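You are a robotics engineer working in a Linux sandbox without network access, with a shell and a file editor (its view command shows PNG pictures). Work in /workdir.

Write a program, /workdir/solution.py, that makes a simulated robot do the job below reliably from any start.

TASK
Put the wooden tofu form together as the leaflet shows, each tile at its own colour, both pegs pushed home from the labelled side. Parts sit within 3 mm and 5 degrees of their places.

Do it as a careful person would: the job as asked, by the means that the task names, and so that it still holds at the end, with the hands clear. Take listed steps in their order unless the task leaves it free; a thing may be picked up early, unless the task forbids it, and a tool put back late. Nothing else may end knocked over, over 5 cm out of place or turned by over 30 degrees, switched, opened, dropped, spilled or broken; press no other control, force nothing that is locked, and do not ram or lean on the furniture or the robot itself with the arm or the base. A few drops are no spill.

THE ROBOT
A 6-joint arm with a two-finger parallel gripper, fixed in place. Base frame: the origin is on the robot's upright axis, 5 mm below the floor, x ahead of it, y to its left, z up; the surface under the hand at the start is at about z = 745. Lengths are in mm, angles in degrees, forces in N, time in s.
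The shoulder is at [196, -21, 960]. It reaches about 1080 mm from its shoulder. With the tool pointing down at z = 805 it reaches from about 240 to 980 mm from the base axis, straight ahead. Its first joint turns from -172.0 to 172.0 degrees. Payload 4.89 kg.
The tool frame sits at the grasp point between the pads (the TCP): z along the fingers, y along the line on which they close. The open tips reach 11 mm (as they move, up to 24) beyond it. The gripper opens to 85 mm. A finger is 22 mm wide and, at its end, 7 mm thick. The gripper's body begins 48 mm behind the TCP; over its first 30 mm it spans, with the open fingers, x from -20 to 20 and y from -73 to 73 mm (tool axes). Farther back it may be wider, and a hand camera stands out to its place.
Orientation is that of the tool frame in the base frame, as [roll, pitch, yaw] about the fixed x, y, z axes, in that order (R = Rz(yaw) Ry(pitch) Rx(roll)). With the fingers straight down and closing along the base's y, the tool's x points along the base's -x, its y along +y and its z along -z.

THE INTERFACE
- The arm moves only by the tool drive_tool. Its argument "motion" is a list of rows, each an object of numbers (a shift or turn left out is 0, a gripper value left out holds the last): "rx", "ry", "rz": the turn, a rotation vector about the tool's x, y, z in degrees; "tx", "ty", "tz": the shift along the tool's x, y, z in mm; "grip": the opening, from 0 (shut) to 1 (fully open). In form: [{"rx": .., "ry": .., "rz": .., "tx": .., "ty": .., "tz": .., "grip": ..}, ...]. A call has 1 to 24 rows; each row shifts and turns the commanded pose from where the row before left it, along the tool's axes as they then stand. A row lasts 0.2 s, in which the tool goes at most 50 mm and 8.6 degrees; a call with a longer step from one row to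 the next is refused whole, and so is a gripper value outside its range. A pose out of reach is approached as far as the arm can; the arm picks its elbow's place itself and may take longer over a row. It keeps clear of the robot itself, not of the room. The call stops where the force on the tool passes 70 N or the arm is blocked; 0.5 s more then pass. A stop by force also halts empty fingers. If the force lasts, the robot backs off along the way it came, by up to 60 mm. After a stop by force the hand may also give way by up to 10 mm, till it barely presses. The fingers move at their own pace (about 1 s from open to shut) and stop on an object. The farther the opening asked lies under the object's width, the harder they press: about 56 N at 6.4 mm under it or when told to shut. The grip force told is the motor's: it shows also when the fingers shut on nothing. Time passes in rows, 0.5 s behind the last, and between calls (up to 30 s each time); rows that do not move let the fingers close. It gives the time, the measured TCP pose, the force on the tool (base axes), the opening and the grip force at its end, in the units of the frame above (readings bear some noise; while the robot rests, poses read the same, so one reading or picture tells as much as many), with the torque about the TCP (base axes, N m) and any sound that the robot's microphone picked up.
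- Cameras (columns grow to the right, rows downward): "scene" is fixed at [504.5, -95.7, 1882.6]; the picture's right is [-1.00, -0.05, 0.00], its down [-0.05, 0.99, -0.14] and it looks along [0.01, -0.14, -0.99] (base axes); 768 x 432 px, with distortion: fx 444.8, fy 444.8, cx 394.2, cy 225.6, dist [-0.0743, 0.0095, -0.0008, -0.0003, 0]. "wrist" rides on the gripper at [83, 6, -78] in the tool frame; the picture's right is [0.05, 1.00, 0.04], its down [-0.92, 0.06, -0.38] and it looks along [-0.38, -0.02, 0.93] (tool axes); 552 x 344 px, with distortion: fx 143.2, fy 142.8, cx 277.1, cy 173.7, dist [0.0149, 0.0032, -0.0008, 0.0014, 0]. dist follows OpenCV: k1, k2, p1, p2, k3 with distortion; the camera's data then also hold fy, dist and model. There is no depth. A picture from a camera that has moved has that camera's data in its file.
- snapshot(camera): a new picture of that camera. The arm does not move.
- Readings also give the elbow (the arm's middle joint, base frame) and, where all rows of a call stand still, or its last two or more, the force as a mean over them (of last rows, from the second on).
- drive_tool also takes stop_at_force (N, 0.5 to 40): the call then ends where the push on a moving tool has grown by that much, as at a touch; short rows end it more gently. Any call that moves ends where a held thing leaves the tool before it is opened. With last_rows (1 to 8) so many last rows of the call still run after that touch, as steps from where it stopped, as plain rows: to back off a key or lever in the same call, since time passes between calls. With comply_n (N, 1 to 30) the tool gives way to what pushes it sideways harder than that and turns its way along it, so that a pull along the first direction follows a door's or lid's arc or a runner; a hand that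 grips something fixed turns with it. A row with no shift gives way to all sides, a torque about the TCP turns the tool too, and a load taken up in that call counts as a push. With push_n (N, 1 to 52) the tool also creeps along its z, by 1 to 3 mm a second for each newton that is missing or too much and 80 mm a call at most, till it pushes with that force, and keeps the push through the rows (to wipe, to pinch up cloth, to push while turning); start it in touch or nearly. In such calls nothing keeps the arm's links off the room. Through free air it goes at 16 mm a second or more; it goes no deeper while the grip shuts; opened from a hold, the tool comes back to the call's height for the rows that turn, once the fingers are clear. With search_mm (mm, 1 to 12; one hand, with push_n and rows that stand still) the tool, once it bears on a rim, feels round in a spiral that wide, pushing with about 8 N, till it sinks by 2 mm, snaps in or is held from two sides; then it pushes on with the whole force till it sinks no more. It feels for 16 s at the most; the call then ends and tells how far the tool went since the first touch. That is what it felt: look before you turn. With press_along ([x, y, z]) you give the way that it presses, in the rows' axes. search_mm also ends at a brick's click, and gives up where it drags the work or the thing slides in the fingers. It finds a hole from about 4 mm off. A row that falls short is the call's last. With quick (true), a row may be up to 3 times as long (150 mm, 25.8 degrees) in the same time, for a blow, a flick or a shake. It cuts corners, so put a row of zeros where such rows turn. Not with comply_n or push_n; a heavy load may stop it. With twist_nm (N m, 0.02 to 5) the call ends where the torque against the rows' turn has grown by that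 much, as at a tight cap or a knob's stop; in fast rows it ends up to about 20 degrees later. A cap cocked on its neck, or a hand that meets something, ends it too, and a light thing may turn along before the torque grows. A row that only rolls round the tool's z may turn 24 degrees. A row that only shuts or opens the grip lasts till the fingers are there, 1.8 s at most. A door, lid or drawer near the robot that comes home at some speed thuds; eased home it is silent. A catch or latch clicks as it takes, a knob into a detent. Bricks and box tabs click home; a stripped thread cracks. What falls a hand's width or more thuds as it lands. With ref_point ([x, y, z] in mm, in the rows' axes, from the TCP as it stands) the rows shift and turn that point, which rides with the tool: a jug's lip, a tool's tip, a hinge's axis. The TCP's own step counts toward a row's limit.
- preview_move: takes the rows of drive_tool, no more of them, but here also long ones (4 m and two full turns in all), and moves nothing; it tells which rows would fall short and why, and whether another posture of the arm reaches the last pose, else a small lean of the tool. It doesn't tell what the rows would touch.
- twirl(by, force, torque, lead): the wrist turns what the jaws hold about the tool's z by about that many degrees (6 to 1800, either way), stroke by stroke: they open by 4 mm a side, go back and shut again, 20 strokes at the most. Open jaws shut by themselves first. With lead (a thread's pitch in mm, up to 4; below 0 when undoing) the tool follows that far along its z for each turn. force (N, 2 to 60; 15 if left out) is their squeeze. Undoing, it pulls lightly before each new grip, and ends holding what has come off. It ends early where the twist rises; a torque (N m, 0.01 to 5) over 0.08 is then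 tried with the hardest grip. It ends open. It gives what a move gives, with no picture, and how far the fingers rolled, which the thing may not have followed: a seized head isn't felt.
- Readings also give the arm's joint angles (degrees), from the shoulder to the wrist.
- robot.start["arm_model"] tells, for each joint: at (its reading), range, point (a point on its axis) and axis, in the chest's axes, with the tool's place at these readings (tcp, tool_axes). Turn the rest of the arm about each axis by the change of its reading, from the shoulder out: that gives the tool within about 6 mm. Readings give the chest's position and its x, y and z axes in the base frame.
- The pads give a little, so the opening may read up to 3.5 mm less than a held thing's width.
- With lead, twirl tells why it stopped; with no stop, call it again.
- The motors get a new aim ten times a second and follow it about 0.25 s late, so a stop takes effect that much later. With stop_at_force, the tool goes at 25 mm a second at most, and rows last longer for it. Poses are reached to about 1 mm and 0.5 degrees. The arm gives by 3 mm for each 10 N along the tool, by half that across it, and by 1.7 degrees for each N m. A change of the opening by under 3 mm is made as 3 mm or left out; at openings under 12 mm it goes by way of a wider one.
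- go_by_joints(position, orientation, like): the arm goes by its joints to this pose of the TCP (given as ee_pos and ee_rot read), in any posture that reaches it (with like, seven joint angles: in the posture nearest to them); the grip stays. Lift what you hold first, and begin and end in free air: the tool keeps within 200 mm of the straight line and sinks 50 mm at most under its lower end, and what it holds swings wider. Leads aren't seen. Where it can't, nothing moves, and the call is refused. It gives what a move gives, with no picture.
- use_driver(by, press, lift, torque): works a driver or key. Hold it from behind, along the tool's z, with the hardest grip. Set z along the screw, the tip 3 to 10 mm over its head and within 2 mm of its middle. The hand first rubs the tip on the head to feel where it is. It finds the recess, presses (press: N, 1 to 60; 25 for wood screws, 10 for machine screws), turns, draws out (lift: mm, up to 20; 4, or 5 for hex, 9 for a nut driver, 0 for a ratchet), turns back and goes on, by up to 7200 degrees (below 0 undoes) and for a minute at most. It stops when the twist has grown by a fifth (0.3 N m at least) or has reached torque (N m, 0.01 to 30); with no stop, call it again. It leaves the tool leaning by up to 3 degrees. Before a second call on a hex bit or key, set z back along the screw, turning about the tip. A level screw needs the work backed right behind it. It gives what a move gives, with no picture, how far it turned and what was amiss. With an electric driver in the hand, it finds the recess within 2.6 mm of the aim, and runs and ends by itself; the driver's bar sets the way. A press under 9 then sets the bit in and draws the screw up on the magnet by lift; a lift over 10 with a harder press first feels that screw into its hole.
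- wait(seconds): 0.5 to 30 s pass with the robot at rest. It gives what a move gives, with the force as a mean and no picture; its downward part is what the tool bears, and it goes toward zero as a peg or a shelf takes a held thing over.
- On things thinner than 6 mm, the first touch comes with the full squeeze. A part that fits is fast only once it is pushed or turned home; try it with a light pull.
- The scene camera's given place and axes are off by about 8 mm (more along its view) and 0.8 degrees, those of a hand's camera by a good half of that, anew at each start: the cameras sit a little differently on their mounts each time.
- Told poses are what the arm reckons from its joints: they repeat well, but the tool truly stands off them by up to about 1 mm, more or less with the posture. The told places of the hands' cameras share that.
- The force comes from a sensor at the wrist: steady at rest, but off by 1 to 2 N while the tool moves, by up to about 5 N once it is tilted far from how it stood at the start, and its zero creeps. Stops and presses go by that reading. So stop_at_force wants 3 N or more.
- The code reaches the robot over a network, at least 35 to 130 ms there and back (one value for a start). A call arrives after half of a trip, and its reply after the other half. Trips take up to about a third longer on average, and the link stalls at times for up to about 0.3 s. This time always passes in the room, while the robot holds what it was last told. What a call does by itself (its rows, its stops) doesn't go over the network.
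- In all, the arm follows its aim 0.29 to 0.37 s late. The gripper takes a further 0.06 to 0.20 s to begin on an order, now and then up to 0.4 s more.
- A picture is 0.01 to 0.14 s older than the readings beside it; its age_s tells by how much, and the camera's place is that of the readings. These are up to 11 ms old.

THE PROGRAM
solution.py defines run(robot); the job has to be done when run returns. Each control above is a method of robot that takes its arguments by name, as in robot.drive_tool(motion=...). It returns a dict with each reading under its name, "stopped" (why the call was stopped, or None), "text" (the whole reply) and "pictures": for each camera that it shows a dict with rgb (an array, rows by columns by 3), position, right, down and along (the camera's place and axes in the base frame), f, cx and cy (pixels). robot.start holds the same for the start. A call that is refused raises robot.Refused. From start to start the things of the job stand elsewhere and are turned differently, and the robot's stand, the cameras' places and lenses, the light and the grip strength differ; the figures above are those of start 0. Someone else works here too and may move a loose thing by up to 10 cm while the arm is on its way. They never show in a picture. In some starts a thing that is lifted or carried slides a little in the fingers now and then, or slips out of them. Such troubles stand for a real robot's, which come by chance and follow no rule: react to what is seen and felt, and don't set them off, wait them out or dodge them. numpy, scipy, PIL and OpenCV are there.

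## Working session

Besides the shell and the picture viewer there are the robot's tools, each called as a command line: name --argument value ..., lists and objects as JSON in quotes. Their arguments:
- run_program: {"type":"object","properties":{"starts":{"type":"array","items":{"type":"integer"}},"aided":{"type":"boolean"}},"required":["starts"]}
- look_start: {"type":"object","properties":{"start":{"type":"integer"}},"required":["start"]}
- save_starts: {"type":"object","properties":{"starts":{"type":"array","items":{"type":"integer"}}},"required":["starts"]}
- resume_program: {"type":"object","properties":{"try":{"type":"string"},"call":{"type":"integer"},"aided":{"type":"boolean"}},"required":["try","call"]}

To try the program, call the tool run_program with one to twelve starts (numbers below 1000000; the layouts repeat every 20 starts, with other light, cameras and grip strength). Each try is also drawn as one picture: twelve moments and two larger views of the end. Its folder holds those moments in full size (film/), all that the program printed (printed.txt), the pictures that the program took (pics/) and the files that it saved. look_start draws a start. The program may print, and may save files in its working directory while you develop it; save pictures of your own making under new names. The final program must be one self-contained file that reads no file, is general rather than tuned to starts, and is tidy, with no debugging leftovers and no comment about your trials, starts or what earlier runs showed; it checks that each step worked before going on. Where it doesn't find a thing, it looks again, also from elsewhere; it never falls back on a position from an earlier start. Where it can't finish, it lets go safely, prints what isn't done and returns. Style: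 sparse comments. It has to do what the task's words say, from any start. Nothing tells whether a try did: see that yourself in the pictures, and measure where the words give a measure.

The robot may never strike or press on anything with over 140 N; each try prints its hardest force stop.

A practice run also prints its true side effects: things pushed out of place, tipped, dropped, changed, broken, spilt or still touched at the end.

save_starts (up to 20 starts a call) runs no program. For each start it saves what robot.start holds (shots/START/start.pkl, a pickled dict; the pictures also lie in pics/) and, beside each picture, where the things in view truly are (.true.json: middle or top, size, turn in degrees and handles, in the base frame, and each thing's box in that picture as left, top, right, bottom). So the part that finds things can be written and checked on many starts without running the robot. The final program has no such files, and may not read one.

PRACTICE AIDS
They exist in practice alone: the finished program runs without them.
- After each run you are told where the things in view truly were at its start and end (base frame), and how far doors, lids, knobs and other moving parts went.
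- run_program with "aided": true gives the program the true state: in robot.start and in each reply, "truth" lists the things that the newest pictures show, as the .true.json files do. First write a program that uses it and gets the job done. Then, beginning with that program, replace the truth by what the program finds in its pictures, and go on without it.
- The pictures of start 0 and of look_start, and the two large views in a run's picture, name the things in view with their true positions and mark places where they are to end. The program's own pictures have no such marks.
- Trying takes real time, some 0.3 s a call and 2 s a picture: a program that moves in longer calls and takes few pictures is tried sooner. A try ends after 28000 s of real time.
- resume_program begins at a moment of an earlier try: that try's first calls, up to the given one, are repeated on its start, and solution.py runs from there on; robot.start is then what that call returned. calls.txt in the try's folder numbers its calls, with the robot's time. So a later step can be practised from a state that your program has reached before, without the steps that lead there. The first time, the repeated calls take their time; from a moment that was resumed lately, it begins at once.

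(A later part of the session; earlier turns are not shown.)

```bash
cd /workdir; mkdir -p dev; cat > dev/mot0.py <<'EOF'
import numpy as np, pickle
from scipy.spatial.transform import Rotation as Rot

def rz(a):
    return Rot.from_euler('z', a, degrees=True).as_matrix()
DOWN = np.diag([-1., 1., -1.])
def down(yaw):
    return rz(yaw) @ DOWN

class Arm:
    def __init__(s, robot):
        s.r = robot; s.take(robot.start); s.log=[]
    def take(s, o):
        s.o = o
        s.p = np.array(o['ee_pos'], float)
        s.R = Rot.from_euler('xyz', o['ee_rot'], degrees=True).as_matrix()
        return o
    def go(s, p, R=None, step=45, grip=None, **kw):
        R = s.R if R is None else R
        p = np.array(p, float)
        rv = Rot.from_matrix(s.R.T @ R).as_rotvec(degrees=True)
        n = int(max(1, np.ceil(np.linalg.norm(p - s.p) / step), np.ceil(np.linalg.norm(rv) / 8)))
        rows = []; Rc = s.R.copy(); d = (p - s.p) / n
        for i in range(n):
            t = Rc.T @ d
            row = dict(zip(('tx','ty','tz','rx','ry','rz'), map(float, [*t, *(rv / n)])))
            if grip is not None: row['grip'] = grip
            rows.append(row); Rc = Rc @ Rot.from_rotvec(rv / n, degrees=True).as_matrix()
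        for i in range(0, n, 24):
            o = s.take(s.r.drive_tool(motion=rows[i:i+24], **kw))
            if o['stopped']:
                print('STOP', o['stopped']); break
        return o
    def snap(s, cam='wrist', tag=''):
        o = s.r.snapshot(camera=cam)
        d = dict(o['pictures'][cam]); d.update(p=s.p.copy(), R=s.R.copy(), tag=tag, truth=o.get('truth'), cam=cam, gap=s.o['finger_gap'])
        s.log.append(d)
        return o
    def save(s):
        pickle.dump(s.log, open('log.pkl','wb'))
EOF
cat dev/mot0.py > solution.py; cat >> solution.py <<'EOF'

def look(a, target, dist, az, el):
    # camera at dist from target, looking along azimuth az, el degrees under the level
    tilt = (90 - el) - 22
    R = rz(az) @ Rot.from_euler('y', -tilt, degrees=True).as_matrix() @ DOWN
    d = rz(az) @ np.array([np.cos(np.radians(el)), 0, -np.sin(np.radians(el))])
    c = np.array(target) - dist * d
    return a.go(c - R @ np.array([80, 0, -80]), R)

def run(robot):
    a = Arm(robot)
    T = robot.start['truth']
    print(T)
    T = T if isinstance(T, list) else T['things']
    b = [t for t in T if t['name']=='mould base'][0]
    c = np.array(b['centre']); z0 = b['foot_top_z'][0]
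    o = a.go([c[0], c[1], z0+260]); print(o['text']); print(o.keys(), o['pictures'].keys())
    o = a.snap(); print(o['text']); print(o.keys())
    az = b['yaw']+90
    Rb = rz(b['yaw'])
    o0 = np.array([c[0],c[1],z0])
    for x in (-100,0,100):
        o=a.go(o0+Rb@[x,40,160], down(az)); print(a.p, o0+Rb@[x,40,160], o['clock']); a.snap()
    for x in (-50,0,50):
        a.go(o0+Rb@[x,60,160], down(az)); a.go(o0+Rb@[x*.6,70,90], down(az)); a.snap()
        a.go(o0+Rb@[x,60,160], down(az))
    a.go(o0+Rb@[0,0,250], down(az))
    o=a.go(o0+Rb@[0,120,250], rz(az+12)@Rot.from_euler('y', -30, degrees=True).as_matrix()@DOWN); a.snap(); print(o['text'])
    a.go(o0+Rb@[0,-60,250], down(az))
    for x in (-130,130):
        a.go(o0+Rb@[x,-60,170], down(az));
        o=a.go(o0+Rb@[x,-45,90], rz(az)@Rot.from_euler('y', -25, degrees=True).as_matrix()@DOWN); a.snap(); print(o['text'])
        a.go(o0+Rb@[x,-60,170], down(az));
    a.go(o0+Rb@[0,-60,250], down(az))
    a.save()
EOF
```

```text
(no output)
```

run_program --starts '[16]' --aided true

```text
start 16: the program ran to its end; ended at 38 s after 33 calls; force stops 0; side effects: none; picture: runs/003_start16/film.png
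truly, at the start (base frame, mm): mould base middle [666.0, -260.0, 807.0], turned -117.0 degrees; mould side middle [948.0, -48.0, 775.0], turned 54.0 degrees; mould side middle [908.0, -18.0, 775.0], turned 54.0 degrees; green pattern tile middle [254.0, -467.0, 748.0], turned 96.0 degrees; press block middle [300.0, -384.0, 771.0], turned 150.0 degrees; yellow pattern tile middle [409.0, -305.0, 759.0], turned 143.0 degrees; press block middle [442.0, -451.0, 779.0], turned -53.0 degrees; red pattern tile middle [360.0, -422.0, 764.0], turned -122.0 degrees; press block middle [365.0, -503.0, 779.0], turned -35.0 degrees; cross board middle [545.0, -457.0, 772.0], turned 58.0 degrees; cross board middle [508.0, -433.0, 772.0], turned 85.0 degrees; cross board middle [472.0, -574.0, 772.0], turned 58.0 degrees; cross board middle [430.0, -564.0, 772.0], turned 48.0 degrees; press bar middle [851.0, 31.0, 758.0], turned 44.0 degrees; locking peg middle [834.0, 74.0, 759.0], turned -77.0 degrees; locking peg middle [631.0, -110.0, 751.0], turned 173.0 degrees
truly, at the end (base frame, mm): mould base middle [666.0, -260.0, 807.0], turned -117.0 degrees; mould side middle [948.0, -48.0, 775.0], turned 54.0 degrees; mould side middle [908.0, -18.0, 775.0], turned 54.0 degrees; green pattern tile middle [254.0, -467.0, 748.0], turned 96.0 degrees; press block middle [300.0, -384.0, 771.0], turned 150.0 degrees; yellow pattern tile middle [409.0, -305.0, 759.0], turned 143.0 degrees; press block middle [442.0, -451.0, 779.0], turned -53.0 degrees; red pattern tile middle [360.0, -422.0, 764.0], turned -122.0 degrees; press block middle [365.0, -503.0, 779.0], turned -35.0 degrees; cross board middle [545.0, -457.0, 772.0], turned 58.0 degrees; cross board middle [508.0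, -433.0, 772.0], turned 85.0 degrees; cross board middle [472.0, -574.0, 772.0], turned 58.0 degrees; cross board middle [430.0, -564.0, 772.0], turned 48.0 degrees; press bar middle [851.0, 31.0, 758.0], turned 44.0 degrees; locking peg middle [834.0, 74.0, 759.0], turned -77.0 degrees; locking peg middle [631.0, -110.0, 751.0], turned 173.0 degrees
0]}, {'name': 'locking peg', 'centre': [834.0, 74.0, 759.0], 'size': [16.0, 55.0, 18.0], 'yaw': -77.0, 'tilt': 0, 'foot_top_z': [750.0, 768.0]}, {'name': 'locking peg', 'centre': [631.0, -110.0, 751.0], 'size': [16.0, 55.0, 18.0], 'yaw': 173.0, 'tilt': 0, 'foot_top_z': [742.0, 760.0]}]
clock: 1.7
ee_pos: [666.2, -259.8, 1001.6]
ee_rot: [179.9, -0.1, 180.0]
contact_force: [-0.9, 0.3, -0.4]
ft_torque: [-0.05, -0.13, 0.01]
finger_gap: 85.2
finger_force: 0.0
joint angles: [-34.9, 23.5, 0.0, 82.2, 105.5, 90.0, -34.9]
elbow: [202.9, -90.9, 1349.8]
joints allow a turn about the tool's z of: [210.0, -140.0]
chest position: [-0.0, 0.1, 960.2]
chest axes: [[1.0, 0.0, 0.0], [0.0, 1.0, 0.0], [0.0, 0.0, 1.0]]
dict_keys(['stopped', 'text', 'clock', 'ee_pos', 'ee_rot', 'contact_force', 'ft_torque', 'finger_gap', 'finger_force', 'joint angles', 'elbow', "joints allow a turn about the tool's z of", 'chest position', 'chest axes', 'truth', 'pictures']) dict_keys([])
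taken
dict_keys(['stopped', 'text', 'taken', 'truth', 'pictures'])
[ 747.5 -189.7  902.8] [ 747.03931094 -189.05896757  902.        ] 3.4
[ 702.  -277.2  901.3] [ 701.64026097 -278.15961999  902.        ] 5.8
[ 655.9 -367.   901.6] [ 656.24121099 -367.26027241  902.        ] 7.2
clock: 23.4
ee_pos: [773.3, -314.8, 991.9]
ee_rot: [-180.0, 29.6, 164.6]
contact_force: [-0.7, -1.4, 0.4]
ft_torque: [0.15, -0.07, 0.13]
finger_gap: 85.2
finger_force: 0.0
joint angles: [-37.0, 29.3, 0.0, 87.1, 144.3, 79.4, -19.0]
elbow: [230.0, -120.0, 1330.2]
joints allow a turn about the tool's z of: [190.0, -150.0]
chest position: [-0.0, 0.1, 960.2]
chest axes: [[1.0, 0.0, 0.0], [0.0, 1.0, 0.0], [0.0, 0.0, 1.0]]
clock: 28.6
ee_pos: [685.3, -124.6, 832.3]
ee_rot: [-180.0, 25.1, 153.0]
contact_force: [-0.2, -0.5, 0.5]
ft_torque: [0.05, 0.01, 0.05]
finger_gap: 85.2
finger_force: 0.1
joint angles: [-22.7, 29.3, 0.0, 115.8, 170.1, 91.9, 3.9]
elbow: [254.0, -74.0, 1331.1]
joints allow a turn about the tool's z of: [170.0, -180.0]
chest position: [-0.0, 0.1, 960.2]
chest axes: [[1.0, 0.0, 0.0], [0.0, 1.0, 0.0], [0.0, 0.0, 1.0]]
clock: 33.7
ee_pos: [566.9, -355.9, 832.2]
ee_rot: [-180.0, 24.9, 152.8]
contact_force: [-0.2, -0.4, 0.5]
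ft_torque: [0.05, 0.01, 0.06]
finger_gap: 85.2
finger_force: 0.0
joint angles: [-51.6, 26.8, 0.0, 119.6, 169.4, 80.0, -22.3]
elbow: [184.9, -146.0, 1339.0]
joints allow a turn about the tool's z of: [190.0, -150.0]
chest position: [-0.0, 0.1, 960.2]
chest axes: [[1.0, 0.0, 0.0], [0.0, 1.0, 0.0], [0.0, 0.0, 1.0]]
```

```bash
cd /workdir; ls runs/003_start16 runs/003_start16/*/; cat > dev/mont.py <<'EOF'
import sys,pickle,cv2,numpy as np
def mont(ims,cols,out,sc=1):
    ims=[cv2.resize(m,None,fx=sc,fy=sc,interpolation=cv2.INTER_CUBIC) for m in ims]
    h=max(m.shape[0] for m in ims);w=max(m.shape[1] for m in ims)
    ims=[cv2.copyMakeBorder(m,0,h-m.shape[0],0,w-m.shape[1],0) for m in ims]
    while len(ims)%cols: ims.append(np.zeros_like(ims[0]))
    cv2.imwrite(out,np.vstack([np.hstack(ims[i:i+cols]) for i in range(0,len(ims),cols)])[...,::-1])
if __name__=='__main__':
    L=pickle.load(open(sys.argv[1],'rb'))
    idx=eval(sys.argv[2]); sc=float(sys.argv[3]); cols=int(sys.argv[4]); g=float(sys.argv[5]) if len(sys.argv)>5 else 1
    ims=[]
    for i in idx:
        m=(255*(L[i]['rgb']/255.)**g).astype(np.uint8).copy(); cv2.putText(m,f"{i} {L[i].get('tag','')}",(3,14),0,.45,(255,255,0),1); ims.append(m)
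    mont(ims,cols,'/workdir/tmp/m.png',sc)
EOF
python3 dev/mont.py runs/003_start16/log.pkl "[0,1,2,3,7,8]" 1.6 2 0.75
```

```text
runs/003_start16:
calls.txt
film
film.png
log.pkl
pics
printed.txt
solution.py

runs/003_start16/film/:
00_0s.png
01_6s.png
02_6s.png
03_11s.png
04_17s.png
05_17s.png
06_23s.png
07_23s.png
08_29s.png
09_34s.png
10_34s.png
11_38s.png

runs/003_start16/pics/:
000_scene.json
000_scene.png
000_wrist.json
000_wrist.png
002_wrist.json
002_wrist.png
004_wrist.json
004_wrist.png
007_wrist.json
007_wrist.png
009_wrist.json
009_wrist.png
013_wrist.json
013_wrist.png
017_wrist.json
017_wrist.png
022_wrist.json
022_wrist.png
027_wrist.json
027_wrist.png
032_wrist.json
032_wrist.png
037_wrist.json
037_wrist.png
```

View /workdir/tmp/m.png

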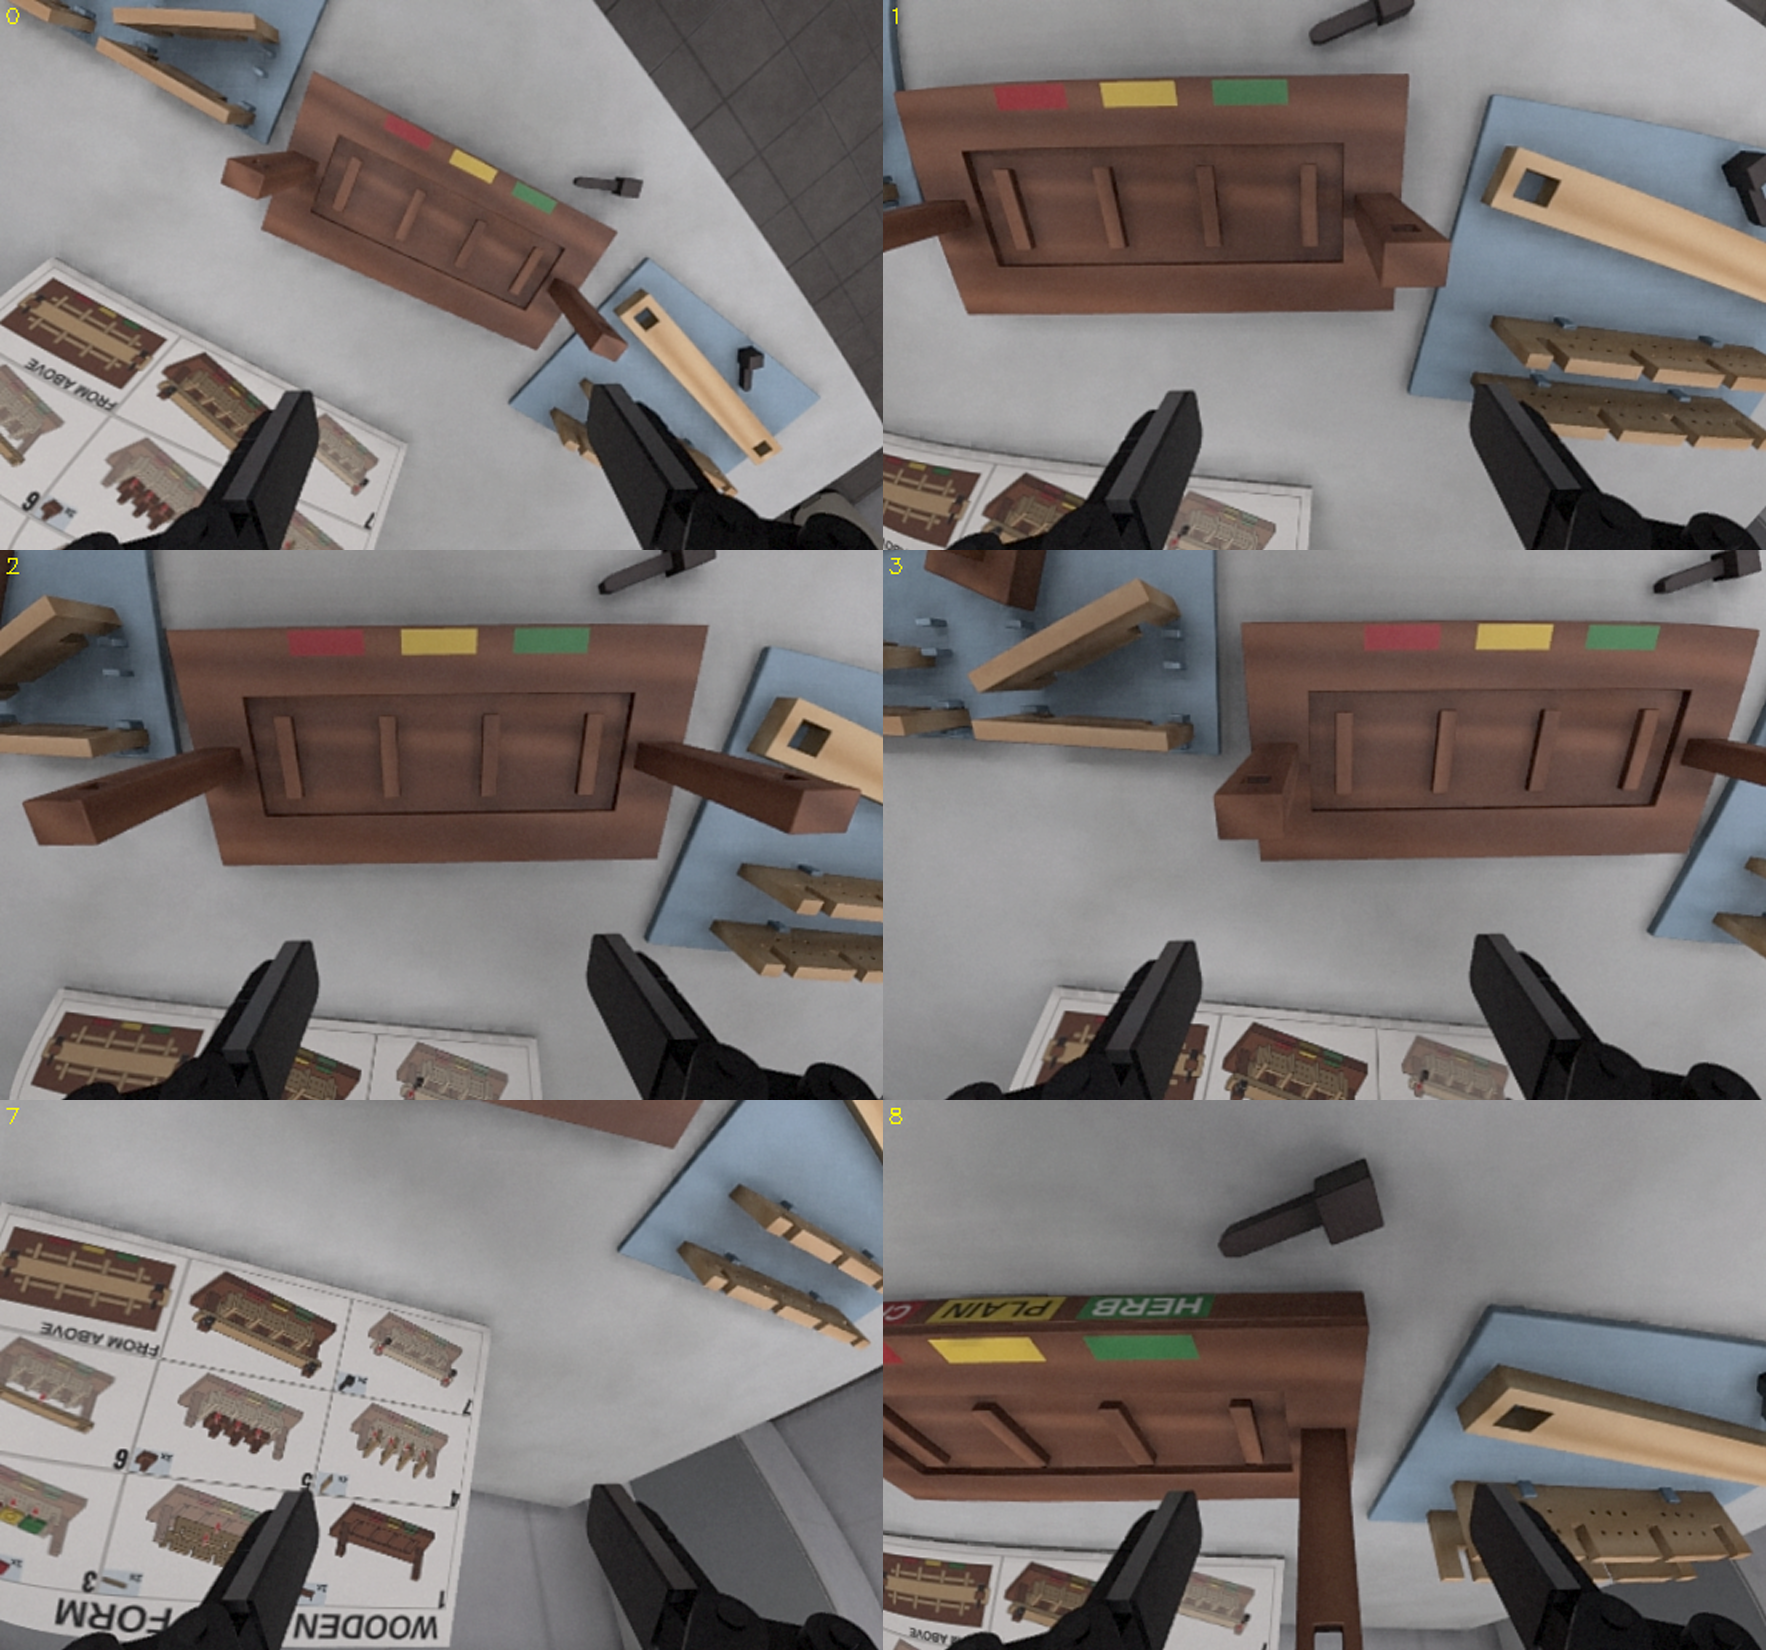

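```bash
cd /workdir; python3 -c "
import pickle,numpy as np
from scipy.spatial.transform import Rotation as Rot
for i in range(20):
    d=pickle.load(open(f'shots/{i}/start.pkl','rb'))
    w=d['pictures']['wrist'];s=d['pictures']['scene']
    R=Rot.from_euler('xyz',d['ee_rot'],degrees=True).as_matrix()
    print(i,w['f'],w.get('model'),w.get('dist'),(R.T@w['along']).round(2),s.get('model'),s.get('dist')[:2])
"
cat dev/mot0.py > solution.py; cat >> solution.py <<'EOF'

def look(a, target, dist, az, el, tag=''):
    tilt = (90 - el) - 22
    R = rz(az) @ Rot.from_euler('y', -tilt, degrees=True).as_matrix() @ DOWN
    d = rz(az) @ np.array([np.cos(np.radians(el)), 0, -np.sin(np.radians(el))])
    c = np.array(target) - dist * d
    p = c - R @ np.array([80, 0, -80])
    a.go([a.p[0],a.p[1],max(a.p[2],a.safe)])
    a.go([p[0],p[1],max(p[2],a.safe)], R)
    a.go(p, R)
    a.snap(tag=tag)

def run(robot):
    a = Arm(robot)
    T = robot.start['truth']
    b = [t for t in T if t['name']=='mould base'][0]
    c = np.array(b['centre']); z0 = b['foot_top_z'][0]; a.safe=z0+190
    az = b['yaw']+90
    Rb = rz(b['yaw'])
    o0 = np.array([c[0],c[1],z0])
    L=o0+Rb@[0,120,0]
    for x,dy,z in ((-110,95,150),(0,95,150),(100,95,150),(100,135,215),(0,135,215),(-110,135,215),(-50,170,280),(50,170,280)):
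        a.go(L+rz(az+6)@[dy,x+10,z], rz(az+6)@Rot.from_euler('y', -35, degrees=True).as_matrix()@DOWN); a.snap(tag='leaf')
    a.go(o0+[0,0,280],down(az))
    def near(y, per):
        return (y-(-30)+per/2)%per-per/2-30
    g=lambda n:[t for t in T if n in t['name']]
    t=g('side')[1]
    for dx in (-70,0,70):
        look(a,np.array(t['centre'])+rz(t['yaw'])@[dx,0,0],165,near(t['yaw']+90,180),45,'side')
    look(a,t['centre'],170,near(t['yaw']+90,180),85,'side')
    look(a,t['centre'],170,near(t['yaw'],180),70,'side')
    t=g('bar')[0]
    for dx in (-120,120):
        for el in (85,50):
            look(a,np.array(t['centre'])+rz(t['yaw'])@[dx,0,0],170,near(t['yaw']+90,180),el,'bar')
    t=g('peg')[1]
    for d,el in ((0,80),(0,45),(90,60),(-60,55)):
        look(a,t['centre'],135,near(t['yaw'],180)+d,el,'peg')
    t=g('cross')[1]
    for d,el in ((0,50),(0,85),(40,55)):
        look(a,t['centre'],160,near(t['yaw']+90,180)+d,el,'cross')
    t=g('block')[0]
    for d,el in ((0,45),(0,85),(45,55)):
        look(a,t['centre'],150,near(t['yaw']+90,90)+d,el,'block')
    t=g('green')[0]
    for d,el in ((0,45),(0,85),(-45,55)):
        look(a,t['centre'],140,near(t['yaw']+90,90)+d-45,el,'tile')
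    t=g('yellow')[0]
    for d,el in ((0,45),(45,55)):
        look(a,t['centre'],140,near(t['yaw']+90,90)+d,el,'tile')
    a.go(a.p+[0,0,150])
    a.save()
EOF
```

```text
0 143.2 radial [ 0.0149  0.0032 -0.0008  0.0014  0.    ] [-0.38 -0.02  0.93] radial [-0.0743  0.0095]
1 246.4 radial [-0.0382 -0.0122 -0.0009  0.0013  0.    ] [-0.36 -0.03  0.93] radial [-0.018  0.001]
2 173.3 radial [-0.0103  0.0011 -0.0005 -0.0003  0.    ] [-0.45  0.05  0.89] radial [-0.037  0.006]
3 178.9 radial [-0.0453  0.0063  0.0007  0.0012  0.    ] [-0.4   0.05  0.92] radial [-0.0039  0.0055]
4 193.9 radial [-0.0218 -0.005  -0.0005 -0.0002  0.    ] [-0.36  0.05  0.93] radial [-0.0159 -0.0027]
5 166.3 radial [-0.0416  0.019   0.0006 -0.0009  0.    ] [-0.43  0.04  0.9 ] radial [-0.046   0.0062]
6 228.0 radial [ 0.0104 -0.0188 -0.0007 -0.0005  0.    ] [-0.5   0.07  0.86] radial [-0.0664  0.0236]
7 151.3 radial [-0.004   0.0032  0.0006  0.0003  0.    ] [-0.38  0.01  0.92] radial [-0.0713  0.031 ]
8 150.7 radial [-0.0045  0.0023 -0.0023  0.0001  0.    ] [-0.39  0.07  0.92] radial [-0.0141 -0.0201]
9 181.2 radial [ 0.0058 -0.008   0.0005  0.0001  0.    ] [-0.49 -0.06  0.87] radial [-0.0023 -0.0071]
10 182.4 radial [-0.0221  0.0256  0.0011  0.0005  0.    ] [-0.36 -0.04  0.93] radial [-0.0374  0.0239]
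11 165.9 radial [-0.0155  0.0195 -0.0023  0.001   0.    ] [-0.38 -0.    0.92] radial [-0.0083  0.0106]
12 159.2 radial [ 0.0174  0.0067 -0.001   0.0002  0.    ] [-0.36  0.05  0.93] radial [-0.0478  0.0136]
13 144.1 radial [-0.0108  0.0099 -0.0012 -0.0011  0.    ] [-0.38 -0.04  0.92] radial [-0.0332  0.0106]
14 173.4 radial [ 0.0012 -0.0054  0.0001  0.0006  0.    ] [-0.35  0.06  0.93] radial [-0.0768  0.0243]
15 164.5 radial [-0.0115  0.0168 -0.      0.001   0.    ] [-0.43  0.03  0.9 ] radial [-0.0271  0.0172]
16 224.8 radial [-0.0012 -0.0169 -0.0013  0.0019  0.    ] [-0.36  0.    0.93] radial [-0.0228  0.0008]
17 153.1 radial [-0.0527  0.0158  0.0002  0.0015  0.    ] [-0.38 -0.05  0.92] radial [-0.0758  0.0146]
18 160.1 radial [-0.0042  0.0097  0.0019 -0.0001  0.    ] [-0.47 -0.01  0.88] radial [-0.0741  0.0123]
19 173.8 radial [-0.0478  0.0063 -0.0008  0.001   0.    ] [-0.49  0.06  0.87] radial [-0.054   0.0229]
```

run_program --starts '[16]' --aided true

```text
start 16: the program ran to its end; ended at 140 s after 114 calls; force stops 0; side effects: none; picture: runs/004_start16/film.png
truly, at the start (base frame, mm): mould base middle [666.0, -260.0, 807.0], turned -117.0 degrees; mould side middle [948.0, -48.0, 775.0], turned 54.0 degrees; mould side middle [908.0, -18.0, 775.0], turned 54.0 degrees; green pattern tile middle [254.0, -467.0, 748.0], turned 96.0 degrees; press block middle [300.0, -384.0, 771.0], turned 150.0 degrees; yellow pattern tile middle [409.0, -305.0, 759.0], turned 143.0 degrees; press block middle [442.0, -451.0, 779.0], turned -53.0 degrees; red pattern tile middle [360.0, -422.0, 764.0], turned -122.0 degrees; press block middle [365.0, -503.0, 779.0], turned -35.0 degrees; cross board middle [545.0, -457.0, 772.0],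 turned 58.0 degrees; cross board middle [508.0, -433.0, 772.0], turned 85.0 degrees; cross board middle [472.0, -574.0, 772.0], turned 58.0 degrees; cross board middle [430.0, -564.0, 772.0], turned 48.0 degrees; press bar middle [851.0, 31.0, 758.0], turned 44.0 degrees; locking peg middle [834.0, 74.0, 759.0], turned -77.0 degrees; locking peg middle [631.0, -110.0, 751.0], turned 173.0 degrees
truly, at the end (base frame, mm): mould base middle [666.0, -260.0, 807.0], turned -117.0 degrees; mould side middle [948.0, -48.0, 775.0], turned 54.0 degrees; mould side middle [908.0, -18.0, 775.0], turned 54.0 degrees; green pattern tile middle [254.0, -467.0, 748.0], turned 96.0 degrees; press block middle [300.0, -384.0, 771.0], turned 150.0 degrees; yellow pattern tile middle [409.0, -305.0, 759.0], turned 143.0 degrees; press block middle [442.0, -451.0, 779.0], turned -53.0 degrees; red pattern tile middle [360.0, -422.0, 764.0], turned -122.0 degrees; press block middle [365.0, -503.0, 779.0], turned -35.0 degrees; cross board middle [545.0, -457.0, 772.0], turned 58.0 degrees; cross board middle [508.0, -433.0, 772.0], turned 85.0 degrees; cross board middle [472.0, -574.0, 772.0], turned 58.0 degrees; cross board middle [430.0, -564.0, 772.0], turned 48.0 degrees; press bar middle [851.0, 31.0, 758.0], turned 44.0 degrees; locking peg middle [834.0, 74.0, 759.0], turned -77.0 degrees; locking peg middle [631.0, -110.0, 751.0], turned 173.0 degrees
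```

```bash
cd /workdir; python3 -c "
import sys;sys.path.insert(0,'dev')
from mont import *
L=pickle.load(open('runs/004_start16/log.pkl','rb'))
mont([L[i]['rgb'][::-1,::-1][60:,40:-40].copy() for i in (0,1,2,3,4,5)],2,'tmp/m.png',1.8)
g=lambda m:(255*(m/255.)**.7).astype(np.uint8)
mont([g(L[i]['rgb'][::-1,::-1][70:290,110:-110].copy()) for i in (8,9,11,13,14,17,18,19,21,22,24,26,27,30,31)],3,'tmp/m2.png',1.6)
"
```

```text
(no output)
```

View /workdir/tmp/m.png

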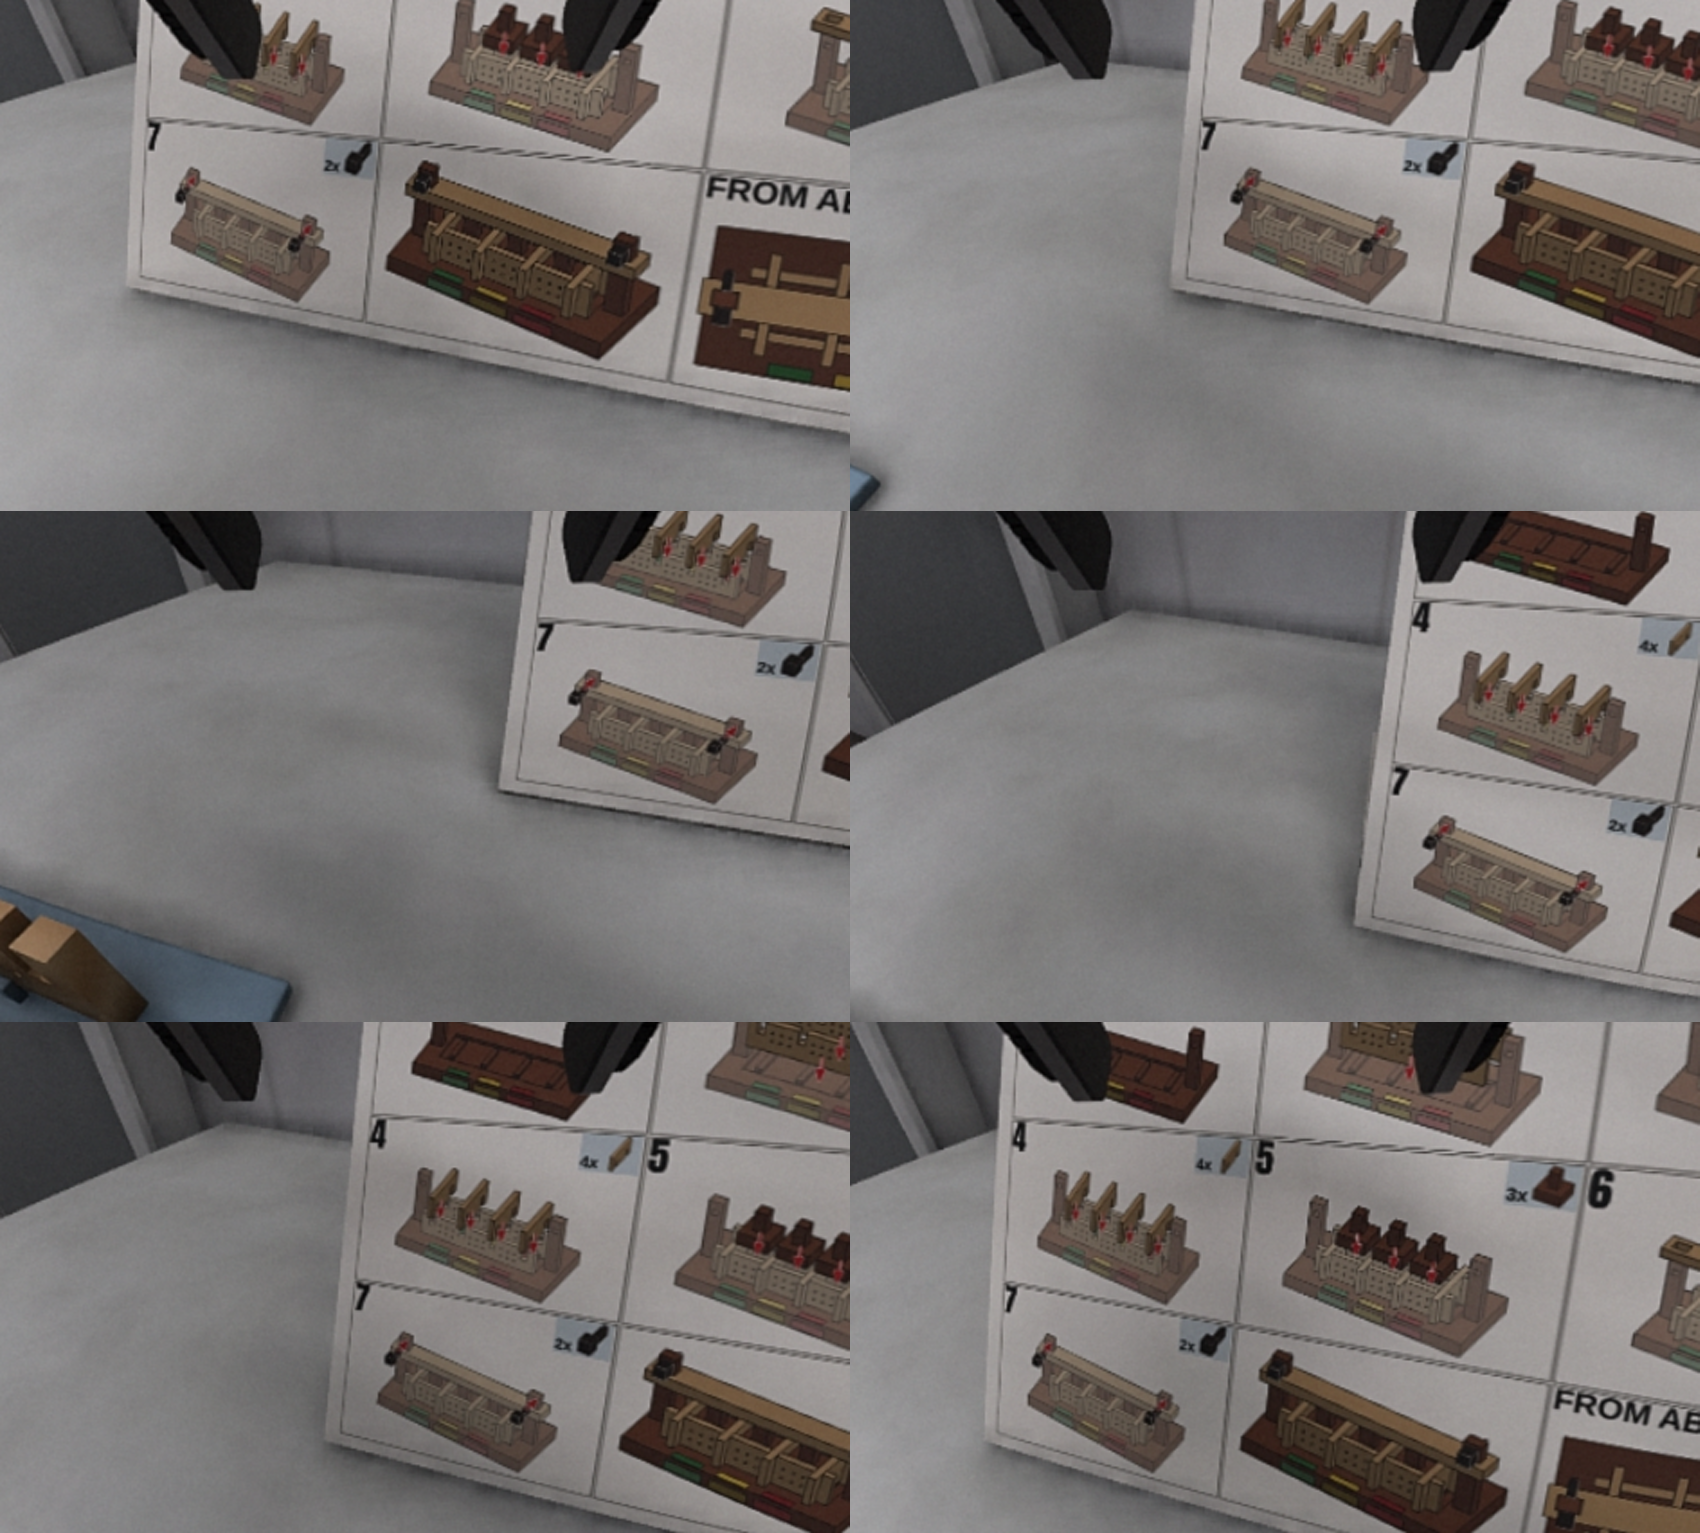

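View /workdir/tmp/m2.png

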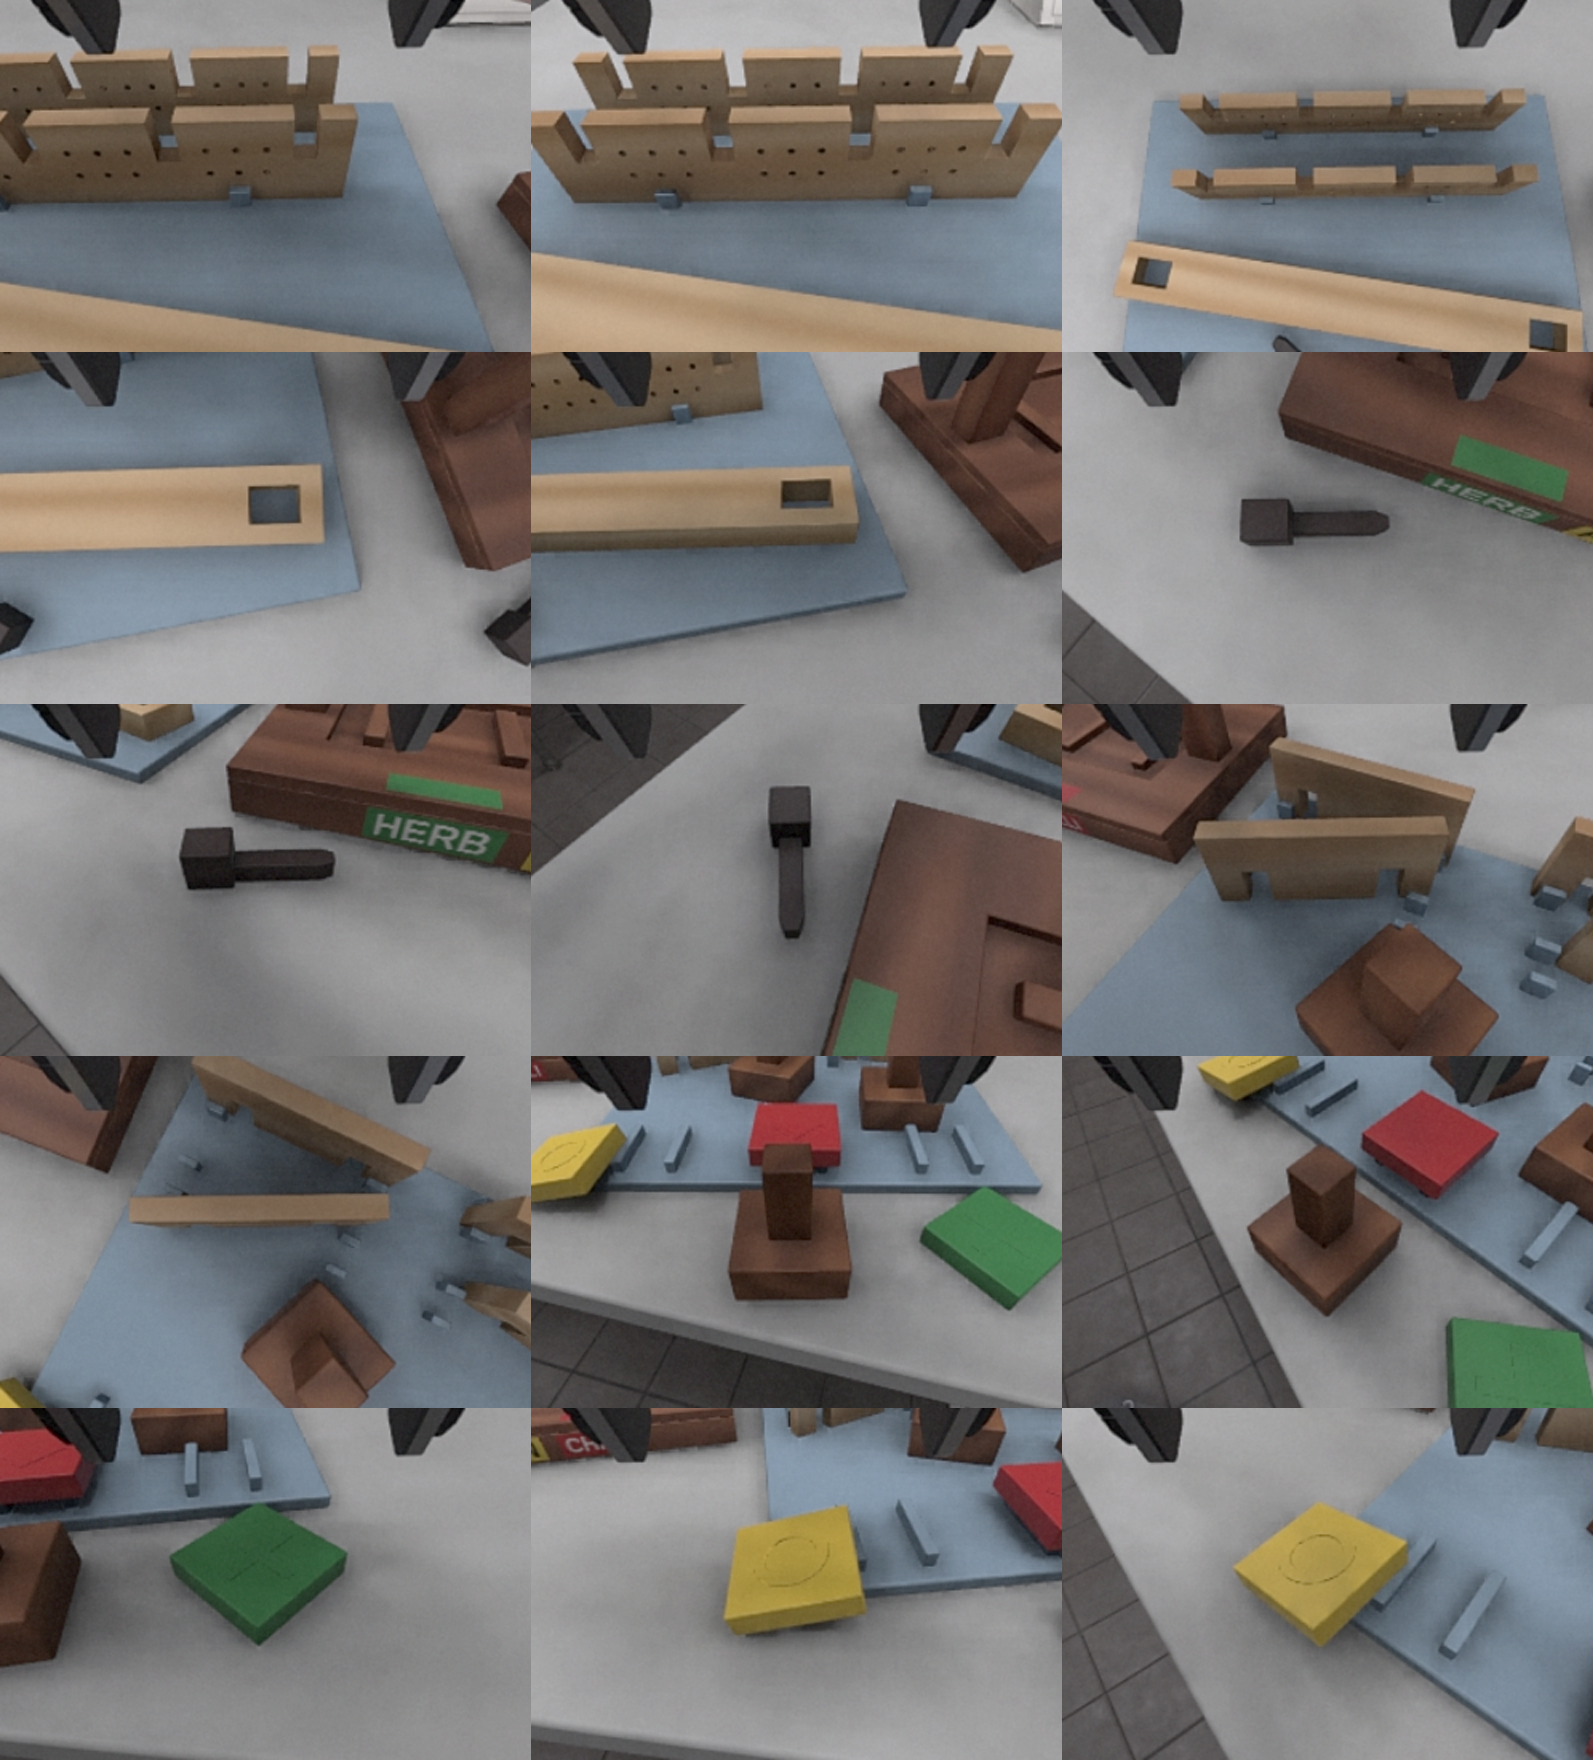

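```bash
cd /workdir
cat > dev/v0.py <<'EOF'
import numpy as np, cv2, pickle
from scipy.spatial.transform import Rotation as Rot
from scipy.ndimage import map_coordinates
def rz(a): return Rot.from_euler('z', a, degrees=True).as_matrix()
def pose(R=np.eye(3),p=(0,0,0)):
    T=np.eye(4);T[:3,:3]=R;T[:3,3]=p;return T
def twist(v): return pose(Rot.from_rotvec(v[3:6],degrees=True).as_matrix(),v[:3])
def app(T,P): return P@T[:3,:3].T+T[:3,3]
inv=np.linalg.inv
class View:
    def __init__(s,d):
        s.rgb=d['rgb']; s.img=d['rgb'].astype(np.float32)
        s.told=pose(Rot.from_matrix(np.array([d['right'],d['down'],d['along']]).T).as_matrix(),d['position'])
        s.f=np.array([d['f'],d.get('fy',d['f'])]); s.c=np.array([d['cx'],d['cy']]); s.dist=np.array(d.get('dist',np.zeros(5)))
        s.T=s.told; s.d=d; s.k=np.zeros(5)
    def proj(s,P):
        Q=app(inv(s.T),P); z=np.maximum(Q[...,2],1e-3); x=Q[...,0]/z;y=Q[...,1]/z
        k1,k2,p1,p2,k3=s.dist; k1=k1+s.k[3]/100;k2=k2+s.k[4]/100; r=np.minimum(x*x+y*y,2.6); a=1+r*(k1+r*(k2+r*k3))
        return np.stack([x*a+2*p1*x*y+p2*(r+2*x*x),y*a+p1*(r+2*y*y)+2*p2*x*y],-1)*s.f*(1+s.k[0]/100)+s.c+s.k[1:3]
def ortho(v,T,xr,yr,sc=4,ax=(0,1),off=0):
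    X,Y=np.meshgrid(np.arange(xr[0],xr[1],1/sc),np.arange(yr[1],yr[0],-1/sc))
    P=np.zeros(X.shape+(3,))+off;P[...,ax[0]]=X;P[...,ax[1]]=Y
    u=v.proj(app(T,P)).astype(np.float32)
    m=cv2.remap(v.rgb,u[...,0],u[...,1],cv2.INTER_CUBIC); m=(255*(m/255.)**.6).astype(np.uint8)
    for x in range(int(np.ceil(xr[0]/10))*10,int(xr[1]),10):
        for y in range(int(np.ceil(yr[0]/10))*10,int(yr[1]),10):
            cv2.circle(m,(int((x-xr[0])*sc),int((yr[1]-y)*sc)),2 if x%50==0 and y%50==0 else 1,(0,255,255),-1)
    return m
EOF
python3 -c "
import sys;sys.path.insert(0,'dev')
from v0 import *; from mont import mont
A=[View(d) for d in pickle.load(open('runs/003_start16/log.pkl','rb'))]
B=[View(d) for d in pickle.load(open('runs/004_start16/log.pkl','rb'))]
T=pose(rz(-117),[666,-260,742])
ims=[ortho(A[2],T,(-155,155),(-80,80),3,off=24),ortho(A[8],T,(-170,-10),(-10,150),3,(0,2),-10),
ortho(B[9],pose(rz(54),[908,-18,750]),(-120,120),(-10,60),4,(0,2),5),ortho(B[21],pose(rz(85),[508,-433,750]),(-60,60),(-10,60),4,(0,2),5),
ortho(B[13],pose(rz(44),[851,31,750]),(-160,-90),(-30,30),5,(0,1),16),ortho(B[17],pose(rz(173),[631,-110,742]),(-40,40),(-30,30),5,(1,0),14)]
mont(ims,2,'tmp/m.png')
"
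```

```text
(no output)
```

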